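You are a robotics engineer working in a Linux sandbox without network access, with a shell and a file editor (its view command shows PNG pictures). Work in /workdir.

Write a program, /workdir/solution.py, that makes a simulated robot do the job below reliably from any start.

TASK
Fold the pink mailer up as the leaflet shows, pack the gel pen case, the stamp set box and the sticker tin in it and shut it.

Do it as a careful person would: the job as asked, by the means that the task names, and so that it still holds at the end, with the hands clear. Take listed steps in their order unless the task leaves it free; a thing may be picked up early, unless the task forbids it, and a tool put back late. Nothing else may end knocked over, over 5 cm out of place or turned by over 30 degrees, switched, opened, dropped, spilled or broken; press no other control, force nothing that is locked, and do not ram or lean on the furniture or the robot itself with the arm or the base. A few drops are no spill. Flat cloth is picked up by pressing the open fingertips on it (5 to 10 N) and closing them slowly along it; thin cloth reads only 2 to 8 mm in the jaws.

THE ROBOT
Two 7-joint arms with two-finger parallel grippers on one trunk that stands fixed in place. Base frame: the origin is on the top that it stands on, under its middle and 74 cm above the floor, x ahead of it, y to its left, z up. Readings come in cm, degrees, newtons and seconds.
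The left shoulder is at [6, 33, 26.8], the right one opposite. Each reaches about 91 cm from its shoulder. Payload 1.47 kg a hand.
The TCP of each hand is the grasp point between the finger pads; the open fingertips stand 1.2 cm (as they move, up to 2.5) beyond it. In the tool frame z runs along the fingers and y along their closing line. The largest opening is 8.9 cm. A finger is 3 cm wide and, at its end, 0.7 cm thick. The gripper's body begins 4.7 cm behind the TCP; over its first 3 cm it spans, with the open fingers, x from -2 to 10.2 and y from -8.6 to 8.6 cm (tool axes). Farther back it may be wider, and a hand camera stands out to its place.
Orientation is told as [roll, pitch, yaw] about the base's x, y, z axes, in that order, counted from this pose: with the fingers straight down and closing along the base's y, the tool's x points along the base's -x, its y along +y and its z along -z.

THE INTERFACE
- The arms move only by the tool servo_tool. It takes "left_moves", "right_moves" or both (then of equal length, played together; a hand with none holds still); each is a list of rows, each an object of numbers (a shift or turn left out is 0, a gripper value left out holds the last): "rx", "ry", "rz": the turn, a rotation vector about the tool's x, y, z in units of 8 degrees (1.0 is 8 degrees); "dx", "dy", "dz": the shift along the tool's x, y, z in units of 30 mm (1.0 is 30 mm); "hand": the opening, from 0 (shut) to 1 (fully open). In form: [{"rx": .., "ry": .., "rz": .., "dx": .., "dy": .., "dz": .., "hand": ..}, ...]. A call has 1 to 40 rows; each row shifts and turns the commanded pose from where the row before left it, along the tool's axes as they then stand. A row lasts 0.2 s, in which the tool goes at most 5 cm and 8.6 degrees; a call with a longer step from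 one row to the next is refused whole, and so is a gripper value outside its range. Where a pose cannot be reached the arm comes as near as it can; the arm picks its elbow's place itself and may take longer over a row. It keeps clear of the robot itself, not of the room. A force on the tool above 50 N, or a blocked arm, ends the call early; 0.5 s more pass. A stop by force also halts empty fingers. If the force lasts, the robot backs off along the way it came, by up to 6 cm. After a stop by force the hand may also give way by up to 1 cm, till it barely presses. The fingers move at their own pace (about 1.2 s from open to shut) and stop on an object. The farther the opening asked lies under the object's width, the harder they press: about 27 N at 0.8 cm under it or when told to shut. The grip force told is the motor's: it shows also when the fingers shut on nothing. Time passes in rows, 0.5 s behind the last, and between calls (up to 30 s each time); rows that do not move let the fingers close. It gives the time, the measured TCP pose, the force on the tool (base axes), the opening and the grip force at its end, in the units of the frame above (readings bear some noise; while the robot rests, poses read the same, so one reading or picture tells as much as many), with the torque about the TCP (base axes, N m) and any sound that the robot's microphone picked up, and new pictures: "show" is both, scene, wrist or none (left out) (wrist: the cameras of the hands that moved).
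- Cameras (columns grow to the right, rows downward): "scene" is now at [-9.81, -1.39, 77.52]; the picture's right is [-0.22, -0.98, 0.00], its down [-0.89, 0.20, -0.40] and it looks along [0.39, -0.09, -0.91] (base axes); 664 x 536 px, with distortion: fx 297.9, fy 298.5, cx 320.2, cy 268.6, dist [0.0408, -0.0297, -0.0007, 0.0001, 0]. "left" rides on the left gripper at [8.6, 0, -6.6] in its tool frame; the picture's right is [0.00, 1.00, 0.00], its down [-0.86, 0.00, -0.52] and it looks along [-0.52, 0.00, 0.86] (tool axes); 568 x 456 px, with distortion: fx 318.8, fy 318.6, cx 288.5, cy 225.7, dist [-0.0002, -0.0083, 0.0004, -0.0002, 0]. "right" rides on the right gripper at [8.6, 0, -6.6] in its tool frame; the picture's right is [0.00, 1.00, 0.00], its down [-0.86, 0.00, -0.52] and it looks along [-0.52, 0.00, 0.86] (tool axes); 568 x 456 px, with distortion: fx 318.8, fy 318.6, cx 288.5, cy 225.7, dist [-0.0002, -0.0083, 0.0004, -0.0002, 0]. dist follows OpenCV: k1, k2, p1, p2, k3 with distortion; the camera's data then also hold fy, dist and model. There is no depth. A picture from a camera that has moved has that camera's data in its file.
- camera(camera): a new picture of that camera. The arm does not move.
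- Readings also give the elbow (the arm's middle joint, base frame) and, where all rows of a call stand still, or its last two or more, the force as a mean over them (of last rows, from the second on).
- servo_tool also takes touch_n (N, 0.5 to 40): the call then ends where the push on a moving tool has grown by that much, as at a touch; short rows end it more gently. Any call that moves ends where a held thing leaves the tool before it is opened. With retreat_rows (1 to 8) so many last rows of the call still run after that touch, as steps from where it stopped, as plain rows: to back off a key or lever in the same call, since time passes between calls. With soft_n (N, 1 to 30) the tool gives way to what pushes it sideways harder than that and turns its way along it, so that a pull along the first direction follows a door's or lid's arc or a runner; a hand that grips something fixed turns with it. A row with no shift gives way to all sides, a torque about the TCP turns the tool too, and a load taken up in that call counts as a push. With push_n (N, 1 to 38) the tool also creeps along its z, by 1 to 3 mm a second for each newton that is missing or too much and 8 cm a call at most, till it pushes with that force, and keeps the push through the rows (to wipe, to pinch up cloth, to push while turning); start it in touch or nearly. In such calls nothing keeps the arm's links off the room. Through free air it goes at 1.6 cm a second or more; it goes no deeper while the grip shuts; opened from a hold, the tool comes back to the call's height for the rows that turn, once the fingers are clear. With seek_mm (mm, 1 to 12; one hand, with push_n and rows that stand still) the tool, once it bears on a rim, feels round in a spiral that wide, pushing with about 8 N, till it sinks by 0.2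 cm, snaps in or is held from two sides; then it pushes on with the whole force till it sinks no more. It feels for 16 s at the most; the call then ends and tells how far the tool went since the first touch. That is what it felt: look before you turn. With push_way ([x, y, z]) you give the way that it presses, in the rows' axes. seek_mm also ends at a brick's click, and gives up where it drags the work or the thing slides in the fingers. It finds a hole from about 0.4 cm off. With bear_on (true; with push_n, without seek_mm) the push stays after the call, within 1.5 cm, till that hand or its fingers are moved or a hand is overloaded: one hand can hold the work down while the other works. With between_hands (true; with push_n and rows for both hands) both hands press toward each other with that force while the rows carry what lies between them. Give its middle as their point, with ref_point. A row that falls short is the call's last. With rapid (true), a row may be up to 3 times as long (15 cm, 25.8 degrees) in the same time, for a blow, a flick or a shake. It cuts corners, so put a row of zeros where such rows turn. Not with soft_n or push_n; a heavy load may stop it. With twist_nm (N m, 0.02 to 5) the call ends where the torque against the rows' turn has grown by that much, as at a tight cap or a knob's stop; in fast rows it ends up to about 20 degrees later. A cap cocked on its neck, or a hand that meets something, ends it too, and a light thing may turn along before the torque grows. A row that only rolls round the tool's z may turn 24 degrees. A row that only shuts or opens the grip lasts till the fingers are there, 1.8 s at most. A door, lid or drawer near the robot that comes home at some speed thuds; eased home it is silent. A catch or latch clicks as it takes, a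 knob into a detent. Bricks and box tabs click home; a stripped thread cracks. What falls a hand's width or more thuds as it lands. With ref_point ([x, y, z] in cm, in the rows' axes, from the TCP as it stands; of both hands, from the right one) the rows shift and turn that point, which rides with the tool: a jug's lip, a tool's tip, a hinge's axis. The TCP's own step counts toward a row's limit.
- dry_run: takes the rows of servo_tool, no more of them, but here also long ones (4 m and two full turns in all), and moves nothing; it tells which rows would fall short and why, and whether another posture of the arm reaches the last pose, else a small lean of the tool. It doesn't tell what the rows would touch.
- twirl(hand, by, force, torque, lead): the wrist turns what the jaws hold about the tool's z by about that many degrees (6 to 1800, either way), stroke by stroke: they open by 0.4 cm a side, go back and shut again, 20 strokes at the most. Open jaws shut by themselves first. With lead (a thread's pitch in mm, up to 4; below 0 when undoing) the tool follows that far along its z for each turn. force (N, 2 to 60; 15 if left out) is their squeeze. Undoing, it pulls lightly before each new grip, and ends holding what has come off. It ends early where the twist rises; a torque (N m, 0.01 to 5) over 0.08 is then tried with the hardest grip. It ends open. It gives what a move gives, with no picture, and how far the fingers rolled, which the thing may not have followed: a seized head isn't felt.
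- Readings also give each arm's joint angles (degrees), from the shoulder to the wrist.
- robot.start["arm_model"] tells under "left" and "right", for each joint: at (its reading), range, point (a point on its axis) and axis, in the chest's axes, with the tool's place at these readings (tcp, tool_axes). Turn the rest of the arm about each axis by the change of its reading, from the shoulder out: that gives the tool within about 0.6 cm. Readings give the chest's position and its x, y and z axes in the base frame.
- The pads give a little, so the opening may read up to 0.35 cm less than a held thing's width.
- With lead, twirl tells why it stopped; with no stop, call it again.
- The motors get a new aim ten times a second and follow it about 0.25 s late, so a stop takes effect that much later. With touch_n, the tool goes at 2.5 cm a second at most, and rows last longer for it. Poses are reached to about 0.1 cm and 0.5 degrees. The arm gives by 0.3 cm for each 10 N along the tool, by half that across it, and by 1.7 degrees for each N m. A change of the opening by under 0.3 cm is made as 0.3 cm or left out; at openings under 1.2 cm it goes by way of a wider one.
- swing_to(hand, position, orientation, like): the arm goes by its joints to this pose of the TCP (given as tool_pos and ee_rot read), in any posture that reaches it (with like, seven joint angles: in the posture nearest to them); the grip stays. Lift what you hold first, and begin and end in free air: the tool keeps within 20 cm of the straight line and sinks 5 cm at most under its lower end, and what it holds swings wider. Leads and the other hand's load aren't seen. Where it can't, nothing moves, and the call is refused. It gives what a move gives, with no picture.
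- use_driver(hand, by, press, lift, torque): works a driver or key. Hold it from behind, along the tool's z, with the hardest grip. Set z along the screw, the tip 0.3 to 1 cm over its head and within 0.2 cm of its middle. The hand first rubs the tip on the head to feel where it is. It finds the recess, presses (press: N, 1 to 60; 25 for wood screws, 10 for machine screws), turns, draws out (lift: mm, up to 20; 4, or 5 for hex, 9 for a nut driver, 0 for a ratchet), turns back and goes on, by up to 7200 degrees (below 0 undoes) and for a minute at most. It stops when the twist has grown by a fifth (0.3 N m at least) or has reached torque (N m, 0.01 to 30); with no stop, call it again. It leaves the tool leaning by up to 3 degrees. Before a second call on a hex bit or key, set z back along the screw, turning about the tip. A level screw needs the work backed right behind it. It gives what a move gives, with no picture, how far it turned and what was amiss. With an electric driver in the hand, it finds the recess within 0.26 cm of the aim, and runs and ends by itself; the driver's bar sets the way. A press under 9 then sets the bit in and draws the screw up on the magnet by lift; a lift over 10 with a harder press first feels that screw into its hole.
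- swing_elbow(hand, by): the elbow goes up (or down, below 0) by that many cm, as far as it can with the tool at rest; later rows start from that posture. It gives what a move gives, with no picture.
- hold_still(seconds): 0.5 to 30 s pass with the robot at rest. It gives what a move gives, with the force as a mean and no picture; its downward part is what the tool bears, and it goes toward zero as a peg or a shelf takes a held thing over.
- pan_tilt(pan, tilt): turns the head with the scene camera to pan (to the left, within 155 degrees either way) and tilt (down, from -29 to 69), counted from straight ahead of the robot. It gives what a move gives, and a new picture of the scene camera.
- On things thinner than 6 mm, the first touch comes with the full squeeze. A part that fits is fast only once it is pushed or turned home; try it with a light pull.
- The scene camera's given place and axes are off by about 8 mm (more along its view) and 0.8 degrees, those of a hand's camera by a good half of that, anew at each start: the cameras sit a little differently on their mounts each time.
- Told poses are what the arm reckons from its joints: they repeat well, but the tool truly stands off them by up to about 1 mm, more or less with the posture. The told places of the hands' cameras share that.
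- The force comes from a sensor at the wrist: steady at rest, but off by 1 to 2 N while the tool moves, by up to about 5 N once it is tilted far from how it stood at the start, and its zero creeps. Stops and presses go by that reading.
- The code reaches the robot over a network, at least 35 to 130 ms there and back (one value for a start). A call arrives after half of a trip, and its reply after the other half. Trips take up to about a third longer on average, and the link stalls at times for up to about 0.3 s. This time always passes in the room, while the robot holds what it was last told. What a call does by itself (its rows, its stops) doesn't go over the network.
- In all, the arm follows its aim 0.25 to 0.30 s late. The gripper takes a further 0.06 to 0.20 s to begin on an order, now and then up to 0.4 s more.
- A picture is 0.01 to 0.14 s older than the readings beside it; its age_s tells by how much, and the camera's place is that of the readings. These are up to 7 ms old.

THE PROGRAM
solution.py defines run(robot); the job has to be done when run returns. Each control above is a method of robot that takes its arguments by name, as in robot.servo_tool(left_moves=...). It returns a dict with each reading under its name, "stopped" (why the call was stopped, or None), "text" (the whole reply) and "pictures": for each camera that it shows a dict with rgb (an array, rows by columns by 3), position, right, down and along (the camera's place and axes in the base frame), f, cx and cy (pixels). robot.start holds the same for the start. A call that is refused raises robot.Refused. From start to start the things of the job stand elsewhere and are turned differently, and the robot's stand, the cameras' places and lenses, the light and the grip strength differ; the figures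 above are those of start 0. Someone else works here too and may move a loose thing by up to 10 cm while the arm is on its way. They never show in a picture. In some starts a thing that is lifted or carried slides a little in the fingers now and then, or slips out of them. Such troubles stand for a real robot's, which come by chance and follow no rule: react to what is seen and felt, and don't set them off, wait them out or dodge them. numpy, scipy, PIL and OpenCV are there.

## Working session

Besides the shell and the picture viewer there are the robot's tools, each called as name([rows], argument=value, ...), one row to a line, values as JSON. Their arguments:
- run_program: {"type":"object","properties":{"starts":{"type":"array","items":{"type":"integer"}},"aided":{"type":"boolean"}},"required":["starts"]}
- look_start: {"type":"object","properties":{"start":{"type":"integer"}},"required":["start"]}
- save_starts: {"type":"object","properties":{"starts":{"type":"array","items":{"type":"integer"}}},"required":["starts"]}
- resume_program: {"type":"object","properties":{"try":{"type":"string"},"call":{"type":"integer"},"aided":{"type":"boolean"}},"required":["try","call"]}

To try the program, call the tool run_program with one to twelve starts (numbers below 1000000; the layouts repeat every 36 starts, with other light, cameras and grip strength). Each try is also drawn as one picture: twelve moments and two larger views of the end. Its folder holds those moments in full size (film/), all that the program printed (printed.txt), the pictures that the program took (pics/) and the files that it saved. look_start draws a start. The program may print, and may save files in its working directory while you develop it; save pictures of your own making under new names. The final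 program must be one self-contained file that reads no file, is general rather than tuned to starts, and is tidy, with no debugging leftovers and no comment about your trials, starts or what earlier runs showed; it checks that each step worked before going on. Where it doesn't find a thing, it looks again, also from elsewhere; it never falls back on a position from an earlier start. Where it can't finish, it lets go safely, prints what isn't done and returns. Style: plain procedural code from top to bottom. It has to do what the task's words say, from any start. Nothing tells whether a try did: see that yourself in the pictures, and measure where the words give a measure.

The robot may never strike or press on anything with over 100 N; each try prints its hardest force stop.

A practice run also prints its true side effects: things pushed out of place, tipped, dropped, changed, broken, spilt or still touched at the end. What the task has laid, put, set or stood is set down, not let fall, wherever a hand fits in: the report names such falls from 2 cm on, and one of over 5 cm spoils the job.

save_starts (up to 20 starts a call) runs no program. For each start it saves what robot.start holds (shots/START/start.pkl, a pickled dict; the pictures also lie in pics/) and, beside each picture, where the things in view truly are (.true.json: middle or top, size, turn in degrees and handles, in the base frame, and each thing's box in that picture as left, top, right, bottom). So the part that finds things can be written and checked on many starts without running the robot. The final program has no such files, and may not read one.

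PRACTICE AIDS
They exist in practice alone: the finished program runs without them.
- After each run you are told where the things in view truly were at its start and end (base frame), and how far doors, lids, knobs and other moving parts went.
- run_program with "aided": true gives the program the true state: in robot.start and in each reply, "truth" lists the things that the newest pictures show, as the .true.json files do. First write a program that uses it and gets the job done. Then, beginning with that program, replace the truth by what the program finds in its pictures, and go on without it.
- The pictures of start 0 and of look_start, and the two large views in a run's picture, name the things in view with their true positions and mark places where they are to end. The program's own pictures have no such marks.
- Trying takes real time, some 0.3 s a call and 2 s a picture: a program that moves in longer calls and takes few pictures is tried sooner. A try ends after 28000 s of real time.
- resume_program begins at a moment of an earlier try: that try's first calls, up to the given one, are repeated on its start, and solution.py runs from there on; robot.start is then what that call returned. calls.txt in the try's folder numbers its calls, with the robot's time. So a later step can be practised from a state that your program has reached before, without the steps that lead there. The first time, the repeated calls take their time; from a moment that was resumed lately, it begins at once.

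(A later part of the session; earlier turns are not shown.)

```bash
cd /workdir; for r in 037 039 040 041; do echo == $r; sed -n '/^def run/,$p' runs/${r}_start37/solution.py | cut -c1-260; done; cut -c1-200 runs/040_start37/log.txt | sed -n '1,4p;/^above/p' | head
```

```text
== 037
def run(robot):
    begin(robot); B = true_box()
    B, G = stage_a(B)
    B = flat_pose(40, -19, -10)
    move('left', [(shift(z=3) @ aim('left')[0], 0)])
    move('right', [(B @ G, 0.0)], 2.0, 5.0); peek(); st('station', B)
    stage_b(B, G)
def roller(s, v, z, lean, width, u=0.5, ahead=4):
    axes = turn(Y, ahead) @ tool_axes(Z * cos(lean) + s * Y * sin(lean), X)
    return fingers_at([u, s * v, z], axes, width, (0, -s * np.sign(axes[1, 1]) * width / 2))
def straddle(s, v, z, width, u=0.0, ahead=4):
    return fingers_at([u, s * v, z], turn(Y, ahead) @ tool_axes(Z, X), width)
def finger(s, point, lean=52, back=0.0):
    return fingers_at(np.asarray(point) * [1, s, 1], turn(Z, s * back) @ tool_axes(Z * cos(lean) + s * Y * sin(lean), X))
EAR_SWEEP = [(-2.6, 13.3), (1.0, 13.1), (3.5, 11.6), (5.2, 9.6), (5.0, 7.5), (4.0, 5.9), (2.9, 5.2)]
def ear_spot(end, inside, v, wall, up):
    return [end * (HALF_DEPTH + up * cos(wall) - inside * sin(wall)), v, CARD / 2 + up * sin(wall) + max(0, inside - 1.5) * cos(wall)]
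def hold_ears(B, h):
    s = SIDE[h]; o = OTHER[h]
    move(h, placed(B, [finger(s, (0, 17, 13)), straddle(s, 9, 9.5, 4.0), straddle(s, 9, 1.7, 4.0, -0.2)])); peek(); st('around', B)
    move(h, placed(B, [straddle(s, 9.1, 1.7, 1.0, -0.2)]), 0.5); grip(h, 0); peek(); st('pinched', B)
    grip(o, 3); nudge(o, 8 * Z); peek(); st('other off', B)
    for z in (1.3, 0.9, 0.5):
        move(h, placed(B, [straddle(s, 9.25, z, 0, -0.1)]), 0.5); peek(); st('pressed', B)
def ears2(B, h):
    s = SIDE[h]; P = lambda pts, **k: placed(B, [finger(s, p, **k) for p in pts])
    swing(h, P([(8.4, 16, 12)])[0]); st('swung', B)
    move(h, P([ear_spot(1, e, v, 90, 3) for e, v in EAR_SWEEP])); wait(3); peek(); st('front ear', B)
    move(h, P([(1.0, 6, 3), (0, 9, 3.5), (0, 12, 5), (-1, 17.5, 4), (-9.5, 17.5, 3)]))
    way = [ear_spot(-1, e, v, 90, 1.8) for e, v in [(-3.3, 13.3)] + EAR_SWEEP[1:]]
    move(h, P(way[:1])); peek(); st('behind', B)
    move(h, P(way[1:]))
    wait(3); peek(); st('back ear', B)
    move(h, P([(-1.8, 5.4, 3), (-1.0, 5.4, 9), (0, 17.5, 11)])); peek(); st('out', B)
ROLL = ((9.0, 11.0, 40, 5.0), (7.4, 10.0, 30, 4.8), (6.6, 8.8, 20, 4.6), (6.5, 7.0, 10, 4.5), (6.5, 5.8, 0, 4.4), (6.5, 4.2, 0, 3.9), (6.5, 2.6, 0, 3.5), (7.2, 2.0, 0, 2.7), (7.8, 1.5, 0, 2.1), (8.4, 1.3, 0, 1.5))
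def side(B, h):
    s = SIDE[h]; o = OTHER[h]; P = lambda *rows: placed(B, [roller(s, *r) for r in rows]); G = inverse(B) @ aim(o)[0]
    move(h, P((26, 10, 45, 0)))
    move(o, [(B @ shift(z=1.5) @ about([0, -s * HALF_WIDTH, 0], s * X, 7) @ G, 0.0)], 1.0, 3); peek(); st('rocked', B)
    move(h, P((25, 1.5, 50, 0), (21.8, 1.5, 50, 0)), 1.5); st('under', B)
    move(o, [(B @ G, 0.0)], 1.0, 3); peek(); st('level', B)
    move(h, P(*[(9.7 + 12.3 * cos(a), 12.3 * sin(a), 45, np.interp(a, [10, 85], [0, 5.0])) for a in (25, 40, 55, 70, 85)]), 2.0); peek(); st('up', B)
    for r in ROLL:
        move(h, P(r), 1.0); peek(); st('roll', B)
    move(h, P((8.75, 1.3, 0, 1.0))); grip(h, 0); peek(); st('squeezed', B)
    grip(h, 3); peek(); st('free', B)

def run(robot):
    begin(robot); B = flat_pose(39.9, -19.3, -10); h='left'; s=1
    for z in (0.7, 0.3, 0.0, -0.3, -0.6):
        move(h, placed(B, [straddle(s, 9.25, z, 0, -0.1)]), 0.3); wait(1); peek(); st('pressed', B)
    wait(4); peek(); st('waited', B)
    z = (inverse(B) @ measured(h))[2, 3] - tip_length(0)
    move(h, placed(B, [straddle(s, 9.25, z - 0.0, 0, -0.1)]), 0.3); peek(); st('eased', B)
    ears2(B, 'right'); side(B, 'right')
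== 039
def run(robot):
    begin(robot); B = true_box()
    B, G = stage_a(B)
    B = flat_pose(40, -19, -10)
    move('left', [(shift(z=3) @ aim('left')[0], 0)])
    move('right', [(B @ G, 0.0)], 2.0, 5.0); peek(); st('station', B)
    stage_b(B, G)
def roller(s, v, z, lean, width, u=0.5, ahead=4):
    axes = turn(Y, ahead) @ tool_axes(Z * cos(lean) + s * Y * sin(lean), X)
    return fingers_at([u, s * v, z], axes, width, (0, -s * np.sign(axes[1, 1]) * width / 2))
def straddle(s, v, z, width, u=0.0, ahead=4):
    return fingers_at([u, s * v, z], turn(Y, ahead) @ tool_axes(Z, X), width)
def finger(s, point, lean=52, back=0.0):
    return fingers_at(np.asarray(point) * [1, s, 1], turn(Z, s * back) @ tool_axes(Z * cos(lean) + s * Y * sin(lean), X))
EAR_SWEEP = [(-2.6, 13.3), (1.0, 13.1), (3.5, 11.6), (5.2, 9.6), (5.0, 7.5), (4.0, 5.9), (2.9, 5.2)]
def ear_spot(end, inside, v, wall, up):
    return [end * (HALF_DEPTH + up * cos(wall) - inside * sin(wall)), v, CARD / 2 + up * sin(wall) + max(0, inside - 1.5) * cos(wall)]
def hold_ears(B, h):
    s = SIDE[h]; o = OTHER[h]
    move(h, placed(B, [finger(s, (0, 17, 13)), straddle(s, 9, 9.5, 4.0), straddle(s, 9, 1.7, 4.0, -0.2)])); peek(); st('around', B)
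    move(h, placed(B, [straddle(s, 9.1, 1.7, 1.0, -0.2)]), 0.5); grip(h, 0); peek(); st('pinched', B)
    grip(o, 3); nudge(o, 8 * Z); peek(); st('other off', B)
    for z in (1.3, 0.9, 0.5):
        move(h, placed(B, [straddle(s, 9.25, z, 0, -0.1)]), 0.5); peek(); st('pressed', B)
def ears2(B, h):
    s = SIDE[h]; P = lambda pts, **k: placed(B, [finger(s, p, **k) for p in pts])
    swing(h, P([(8.4, 16, 12)])[0]); st('swung', B)
    move(h, P([ear_spot(1, e, v, 90, 3) for e, v in EAR_SWEEP])); wait(3); peek(); st('front ear', B)
    move(h, P([(1.0, 6, 3), (0, 9, 3.5), (0, 12, 5), (-1, 17.5, 4), (-9.5, 17.5, 3)]))
    way = [ear_spot(-1, e, v, 90, 1.8) for e, v in [(-3.3, 13.3)] + EAR_SWEEP[1:]]
    move(h, P(way[:1])); peek(); st('behind', B)
    move(h, P(way[1:]))
    wait(3); peek(); st('back ear', B)
    move(h, P([(-1.8, 5.4, 3), (-1.0, 5.4, 9), (0, 17.5, 11)])); peek(); st('out', B)
ROLL = ((9.0, 11.0, 40, 5.0), (7.4, 10.0, 30, 4.8), (6.6, 8.8, 20, 4.6), (6.5, 7.0, 10, 4.5), (6.5, 5.8, 0, 4.4), (6.5, 4.2, 0, 3.9), (6.5, 2.3, 0, 3.5))
def side(B, h):
    s = SIDE[h]; o = OTHER[h]; P = lambda *rows: placed(B, [roller(s, *r) for r in rows]); G = inverse(B) @ aim(o)[0]
    move(h, P((26, 10, 45, 0)))
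    move(o, [(B @ shift(z=1.5) @ about([0, -s * HALF_WIDTH, 0], s * X, 7) @ G, 0.0)], 1.0, 3); peek(); st('rocked', B)
    move(h, P((25, 1.5, 50, 0), (21.8, 1.5, 50, 0)), 1.5); st('under', B)
    move(o, [(B @ G, 0.0)], 1.0, 3); peek(); st('level', B)
    move(h, P(*[(9.7 + 12.3 * cos(a), 12.3 * sin(a), 45, np.interp(a, [10, 85], [0, 5.0])) for a in (25, 40, 55, 70, 85)]), 2.0); peek(); st('up', B)
    move(h, P(*ROLL), 1.0); peek(); st('plunged', B)
    move(h, P(*[(9.8 - w, 2.3, 0, w) for w in np.arange(3.1, 1.2, -0.3)]), 1.0); peek(); st('closing', B)
    move(h, P((8.75, 2.3, 0, 1.0))); grip(h, 0); peek(); st('squeezed', B)
    nudge(h, -0.3*Z); peek(); st('down', B)
    grip(h, 3); peek(); st('free', B)

def run(robot):
    begin(robot); B = flat_pose(39.85, -19.3, -10)
    grip('right', 0); grip('left', 3); move('left', placed(B, [straddle(1, 9.25, 9.5, 3), finger(1, (0.5, 18, 11), 40)])); peek(); st('left off', B)
    side(B, 'left')
    grip('left', 0); grip('right', 3); nudge('right', 9*Z); peek(); st('right off', B)
    from PIL import Image
    for c in ('left','right','scene'):
        Image.fromarray(robot.camera(camera=c)['pictures'][c]['rgb']).save(f'my_{c}.png')
== 040
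def run(robot):
    begin(robot); B = true_box()
    B, G = stage_a(B)
    B = flat_pose(40, -19, -10)
    move('left', [(shift(z=3) @ aim('left')[0], 0)])
    move('right', [(B @ G, 0.0)], 2.0, 5.0); peek(); st('station', B)
    stage_b(B, G)
def roller(s, v, z, lean, width, u=0.5, ahead=4):
    axes = turn(Y, ahead) @ tool_axes(Z * cos(lean) + s * Y * sin(lean), X)
    return fingers_at([u, s * v, z], axes, width, (0, -s * np.sign(axes[1, 1]) * width / 2))
def straddle(s, v, z, width, u=0.0, ahead=4):
    return fingers_at([u, s * v, z], turn(Y, ahead) @ tool_axes(Z, X), width)
def finger(s, point, lean=52, back=0.0):
    return fingers_at(np.asarray(point) * [1, s, 1], turn(Z, s * back) @ tool_axes(Z * cos(lean) + s * Y * sin(lean), X))
EAR_SWEEP = [(-2.6, 13.3), (1.0, 13.1), (3.5, 11.6), (5.2, 9.6), (5.0, 7.5), (4.0, 5.9), (2.9, 5.2)]
def ear_spot(end, inside, v, wall, up):
    return [end * (HALF_DEPTH + up * cos(wall) - inside * sin(wall)), v, CARD / 2 + up * sin(wall) + max(0, inside - 1.5) * cos(wall)]
def hold_ears(B, h):
    s = SIDE[h]; o = OTHER[h]
    move(h, placed(B, [finger(s, (0, 17, 13)), straddle(s, 9, 9.5, 4.0), straddle(s, 9, 1.7, 4.0, -0.2)])); peek(); st('around', B)
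    move(h, placed(B, [straddle(s, 9.1, 1.7, 1.0, -0.2)]), 0.5); grip(h, 0); peek(); st('pinched', B)
    grip(o, 3); nudge(o, 8 * Z); peek(); st('other off', B)
    for z in (1.3, 0.9, 0.5):
        move(h, placed(B, [straddle(s, 9.25, z, 0, -0.1)]), 0.5); peek(); st('pressed', B)
def ears2(B, h):
    s = SIDE[h]; P = lambda pts, **k: placed(B, [finger(s, p, **k) for p in pts])
    swing(h, P([(8.4, 16, 12)])[0]); st('swung', B)
    move(h, P([ear_spot(1, e, v, 90, 3) for e, v in EAR_SWEEP])); wait(3); peek(); st('front ear', B)
    move(h, P([(1.0, 6, 3), (0, 9, 3.5), (0, 12, 5), (-1, 17.5, 4), (-9.5, 17.5, 3)]))
    way = [ear_spot(-1, e, v, 90, 1.8) for e, v in [(-3.3, 13.3)] + EAR_SWEEP[1:]]
    move(h, P(way[:1])); peek(); st('behind', B)
    move(h, P(way[1:]))
    wait(3); peek(); st('back ear', B)
    move(h, P([(-1.8, 5.4, 3), (-1.0, 5.4, 9), (0, 17.5, 11)])); peek(); st('out', B)
ROLL = ((9.0, 11.0, 40, 5.0), (7.4, 10.0, 30, 4.8), (6.6, 8.8, 20, 4.6), (6.5, 7.0, 10, 4.5), (6.5, 5.8, 0, 4.4), (6.5, 4.2, 0, 3.9), (6.5, 2.3, 0, 3.5))
def side(B, h):
    s = SIDE[h]; o = OTHER[h]; P = lambda *rows: placed(B, [roller(s, *r) for r in rows]); G = inverse(B) @ aim(o)[0]
    move(h, P((26, 10, 45, 0)))
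    move(o, [(B @ shift(z=1.5) @ about([0, -s * HALF_WIDTH, 0], s * X, 7) @ G, 0.0)], 1.0, 3); peek(); st('rocked', B)
    move(h, P((25, 1.5, 50, 0), (21.8, 1.5, 50, 0)), 1.5); st('under', B)
    move(o, [(B @ G, 0.0)], 1.0, 3); peek(); st('level', B)
    move(h, P(*[(9.7 + 12.3 * cos(a), 12.3 * sin(a), 45, np.interp(a, [10, 85], [0, 5.0])) for a in (25, 40, 55, 70, 85)]), 2.0); peek(); st('up', B)
    move(h, P(*ROLL), 1.0); peek(); st('plunged', B)
    move(h, P(*[(9.8 - w, 2.3, 0, w) for w in np.arange(3.1, 1.2, -0.3)]), 1.0); peek(); st('closing', B)
    move(h, P((8.75, 2.3, 0, 1.0))); grip(h, 0); peek(); st('squeezed', B)
    nudge(h, -0.3*Z); peek(); st('down', B)
    grip(h, 3); peek(); st('free', B)

def press_top(B, h):
    s = SIDE[h]
    move(h, placed(B, [straddle(s, 9.25, 9, 3, 0.5), straddle(s, 8.8, 8.5, 0, 0.5)])); grip(h, 0)
    move(h, placed(B, [straddle(s, 8.8, 7.5, 0, 0.5)])); press_down(h, 22); peek(); st('top pressed', B)
    nudge(h, 3 * Z); peek(); st('top free', B)
ITEMS = [('gel pen case', 4.0, 1.6), ('stamp set box', 4.8, 1.7), ('sticker tin', 4.5, 1.6)]
def pack(B, h):
    s = SIDE[h]; level = 0.3
    where = dict(truth())
    for name, width, height in ITEMS:
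        t = where[name]; a = t['yaw'] % 180
        axes = tool_axes(Z, s * np.array([cos(a), sin(a), 0])); c = np.r_[t['centre'][:2], 0]
        at = lambda z, w: fingers_at(c + z * Z, axes, w)
        move(h, [(shift(z=4) @ aim(h)[0], width + 2), at(14, width + 2), at(1.2, width + 2)], 4); grip(h, 0); st('gripped', B)
        G = aim(h)[0]; z0 = G[2, 3] - 0.6
        nudge(h, 12 * Z); wait(1); note('force', force(h))
        put = lambda z: (B @ pose([0, 0, z0 + z], tool_axes(Z, s * Y)), 0)
        move(h, [put(11)], 4); peek(); st('above', B, 'lid')
        for z in (3, 2, 1, 0.5, 0.1):
            if z + level < 7: move(h, [put(level + z)]); peek(); st('down', B, 'lid', 'back')
        grip(h, opening(h) + 0.7); peek(); st('open', B, 'lid', 'back'); nudge(h, 9 * Z); peek(); st('out', B, 'lid', 'back'); level += height

def run(robot):
    begin(robot); B = flat_pose(39.9, -19.2, -10)
    grip('left', 3); press_top(B, 'left'); press_top(B, 'right')
    move('right', placed(B, [straddle(-1, 25, 16, 0, 2)])); move('left', placed(B, [straddle(1, 12, 16, 0, 2)]))
    STATE['reply'] = robot.pan_tilt(pan=10, tilt=62); peek(); truth()
    for n, c in (('gel pen case', (21.3, 22.8)), ('stamp set box', (29.5, 20.4)), ('sticker tin', (37.6, 18.1))): TRUE[n] = dict(centre=c, yaw=74)
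    pack(B, 'left')
== 041
def run(robot):
    begin(robot); B = true_box()
    B, G = stage_a(B)
    B = flat_pose(40, -19, -10)
    move('left', [(shift(z=3) @ aim('left')[0], 0)])
    move('right', [(B @ G, 0.0)], 2.0, 5.0); peek(); st('station', B)
    stage_b(B, G)
def roller(s, v, z, lean, width, u=0.5, ahead=4):
    axes = turn(Y, ahead) @ tool_axes(Z * cos(lean) + s * Y * sin(lean), X)
    return fingers_at([u, s * v, z], axes, width, (0, -s * np.sign(axes[1, 1]) * width / 2))
def straddle(s, v, z, width, u=0.0, ahead=4):
    return fingers_at([u, s * v, z], turn(Y, ahead) @ tool_axes(Z, X), width)
def finger(s, point, lean=52, back=0.0):
    return fingers_at(np.asarray(point) * [1, s, 1], turn(Z, s * back) @ tool_axes(Z * cos(lean) + s * Y * sin(lean), X))
EAR_SWEEP = [(-2.6, 13.3), (1.0, 13.1), (3.5, 11.6), (5.2, 9.6), (5.0, 7.5), (4.0, 5.9), (2.9, 5.2)]
def ear_spot(end, inside, v, wall, up):
    return [end * (HALF_DEPTH + up * cos(wall) - inside * sin(wall)), v, CARD / 2 + up * sin(wall) + max(0, inside - 1.5) * cos(wall)]
def hold_ears(B, h):
    s = SIDE[h]; o = OTHER[h]
    move(h, placed(B, [finger(s, (0, 17, 13)), straddle(s, 9, 9.5, 4.0), straddle(s, 9, 1.7, 4.0, -0.2)])); peek(); st('around', B)
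    move(h, placed(B, [straddle(s, 9.1, 1.7, 1.0, -0.2)]), 0.5); grip(h, 0); peek(); st('pinched', B)
    grip(o, 3); nudge(o, 8 * Z); peek(); st('other off', B)
    for z in (1.3, 0.9, 0.5):
        move(h, placed(B, [straddle(s, 9.25, z, 0, -0.1)]), 0.5); peek(); st('pressed', B)
def ears2(B, h):
    s = SIDE[h]; P = lambda pts, **k: placed(B, [finger(s, p, **k) for p in pts])
    swing(h, P([(8.4, 16, 12)])[0]); st('swung', B)
    move(h, P([ear_spot(1, e, v, 90, 3) for e, v in EAR_SWEEP])); wait(3); peek(); st('front ear', B)
    move(h, P([(1.0, 6, 3), (0, 9, 3.5), (0, 12, 5), (-1, 17.5, 4), (-9.5, 17.5, 3)]))
    way = [ear_spot(-1, e, v, 90, 1.8) for e, v in [(-3.3, 13.3)] + EAR_SWEEP[1:]]
    move(h, P(way[:1])); peek(); st('behind', B)
    move(h, P(way[1:]))
    wait(3); peek(); st('back ear', B)
    move(h, P([(-1.8, 5.4, 3), (-1.0, 5.4, 9), (0, 17.5, 11)])); peek(); st('out', B)
ROLL = ((9.0, 11.0, 40, 5.0), (7.4, 10.0, 30, 4.8), (6.6, 8.8, 20, 4.6), (6.5, 7.0, 10, 4.5), (6.5, 5.8, 0, 4.4), (6.5, 4.2, 0, 3.9), (6.5, 2.3, 0, 3.5))
def side(B, h):
    s = SIDE[h]; o = OTHER[h]; P = lambda *rows: placed(B, [roller(s, *r) for r in rows]); G = inverse(B) @ aim(o)[0]
    move(h, P((26, 10, 45, 0)))
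    move(o, [(B @ shift(z=1.5) @ about([0, -s * HALF_WIDTH, 0], s * X, 7) @ G, 0.0)], 1.0, 3); peek(); st('rocked', B)
    move(h, P((25, 1.5, 50, 0), (21.8, 1.5, 50, 0)), 1.5); st('under', B)
    move(o, [(B @ G, 0.0)], 1.0, 3); peek(); st('level', B)
    move(h, P(*[(9.7 + 12.3 * cos(a), 12.3 * sin(a), 45, np.interp(a, [10, 85], [0, 5.0])) for a in (25, 40, 55, 70, 85)]), 2.0); peek(); st('up', B)
    move(h, P(*ROLL), 1.0); peek(); st('plunged', B)
    move(h, P(*[(9.8 - w, 2.3, 0, w) for w in np.arange(3.1, 1.2, -0.3)]), 1.0); peek(); st('closing', B)
    move(h, P((8.75, 2.3, 0, 1.0))); grip(h, 0); peek(); st('squeezed', B)
    nudge(h, -0.3*Z); peek(); st('down', B)
    grip(h, 3); peek(); st('free', B)

def press_top(B, h):
    s = SIDE[h]
    move(h, placed(B, [straddle(s, 9.25, 9, 3, 0.5), straddle(s, 8.8, 8.5, 0, 0.5)])); grip(h, 0)
    move(h, placed(B, [straddle(s, 8.8, 7.5, 0, 0.5)])); press_down(h, 22); peek(); st('top pressed', B)
    nudge(h, 3 * Z); peek(); st('top free', B)
ITEMS = [('gel pen case', 4.0, 1.6), ('stamp set box', 4.8, 1.7), ('sticker tin', 4.5, 1.6)]
def pack(B, h):
    s = SIDE[h]; level = 0.3
    where = dict(truth())
    for name, width, height in ITEMS:
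        t = where[name]; a = t['yaw'] % 180
        axes = tool_axes(Z, s * np.array([cos(a), sin(a), 0])); c = np.r_[t['centre'][:2], 0]
        at = lambda z, w: fingers_at(c + z * Z, axes, w)
        move(h, [(shift(z=4) @ aim(h)[0], width + 2), at(14, width + 2), at(1.2, width + 2)], 4); grip(h, 0); st('gripped', B)
        G = aim(h)[0]; z0 = G[2, 3] - 0.6
        nudge(h, 12 * Z); wait(1); note('force', force(h))
        put = lambda z: (B @ pose([0, 0, z0 + z], tool_axes(Z, s * Y)), 0)
        move(h, [put(11)], 4); peek(); st('above', B, 'lid')
        for z in (3, 2, 1, 0.5, 0.1):
            if z + level < 7: move(h, [put(level + z)]); peek(); st('down', B, 'lid', 'back')
        grip(h, opening(h) + 0.7); peek(); st('open', B, 'lid', 'back'); nudge(h, 9 * Z); peek(); st('out', B, 'lid', 'back'); level += height

WING_SWEEP = [(-2.8, 13.0), (1.3, 13.0), (4.0, 11.2), (5.6, 8.6), (5.0, 6.3), (3.6, 4.6), (1.7, 3.8)]
def wing(B, h):
    s = SIDE[h]; P = lambda pts, **k: placed(B, [finger(s, p, **k) for p in pts])
    move(h, P([(1, 19, 13), (-8.6, 19, 12.5)]))
    for e, v in WING_SWEEP:
        move(h, P([(e - HALF_DEPTH, v, 12.5)])); peek(); st('wing', B, 'wing', 'lid', 'back')
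    wait(5); peek(); st('held', B, 'wing', 'lid')
    move(h, P([(0, 4.5, 12.5), (2.5, 7, 12.5), (3, 17, 13)])); peek(); st('out', B, 'wing', 'lid')
def rim(s, v, z, lean=20, width=FULL):
    return fingers_at([0, s * v, z], tool_axes(Z * cos(lean) + s * Y * sin(lean), s * Y), width, (-1.5, 0))
def hold_front(B, h, v):
    G = wall_grip(SIDE[h], v)
    swing(h, (B @ shift(z=7) @ G, 3)); grip(h, 3); move(h, [(B @ G, 3)]); move(h, [(B @ G, 0)]); grip(h, 0); peek(); st('front held', B)

def run(robot):
    begin(robot); B = flat_pose(39.9, -19.2, -10) @ flat_pose(0.3, 0.8, 2)
    nudge('right', 3*Z); nudge('left', 4*Z); move('left', placed(B, [finger(1, (1, 19, 13))]))
    hold_front(B, 'right', 2)
    wing(B, 'left')
    swing('left', placed(B, [rim(1, 13, 11)])[0]); grip('left', FULL); st('swung', B)
    move('left', placed(B, [rim(1, 9.1, 9), rim(1, 9.1, 7.7)])); press_down('left', 20); peek(); st('rim', B)
    grip('right', 3); nudge('right', 9*Z); swing('right', placed(B, [finger(-1, (6, 17, 14))])[0]); peek(); st('swung', B)
    wing(B, 'right')
   > 211.3 ['heard: click, click'] {}
top pressed t216 L(0.6 8.5 6.20 w0.0 F -7 3 24) R(0.5 -9.3 10.92 w3.0 F 0 -0 -0) lt=91 li=89 lo=90 lfe=90 rt=81 lbe=90 ri=99 ro=90 rfe=90 front=90 box(0.2 0.4 0.2 y1 t0)
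top free t217 L(0.4 8.7 7.78 w0.0 F 0 0 0) R(0.5 -9.3 10.90 w3.0 F 0 0 -0) lt=90 rt=81 li=89 lo=90 lfe=90 lbe=90 ri=99 ro=90 rfe=90 box(0.2 0.7 0.2 y2 t0)
top pressed t223 L(0.4 8.7 7.90 w0.0 F 0 0 0) R(0.8 -8.7 7.04 w0.0 F -7 0 23) rt=82 lt=90 ri=97 ro=90 rfe=90 li=89 lo=90 lfe=90 lbe=90 box(0.4 0.8 0.2 y2 t0)
above t240 L(-0.0 -0.1 12.74 w0.0 F -0 1 0) R(2.0 -25.0 15.98 w0.0 F 0 -0 -1) lid=2 box(6.8 -10.7 0.2 y-2 t0)
above t260 L(0.0 -0.1 11.05 w4.8 F 0 0 -0) R(2.0 -25.1 15.98 w0.0 F 1 -0 -0) lid=13 box(7.2 -12.8 0.2 y-17 t0)
above t278 L(0.0 -0.0 11.11 w4.5 F 0 0 0) R(2.0 -25.0 15.99 w0.0 F 1 -0 -0) lid=14 box(7.9 -12.9 0.2 y-22 t0)
```

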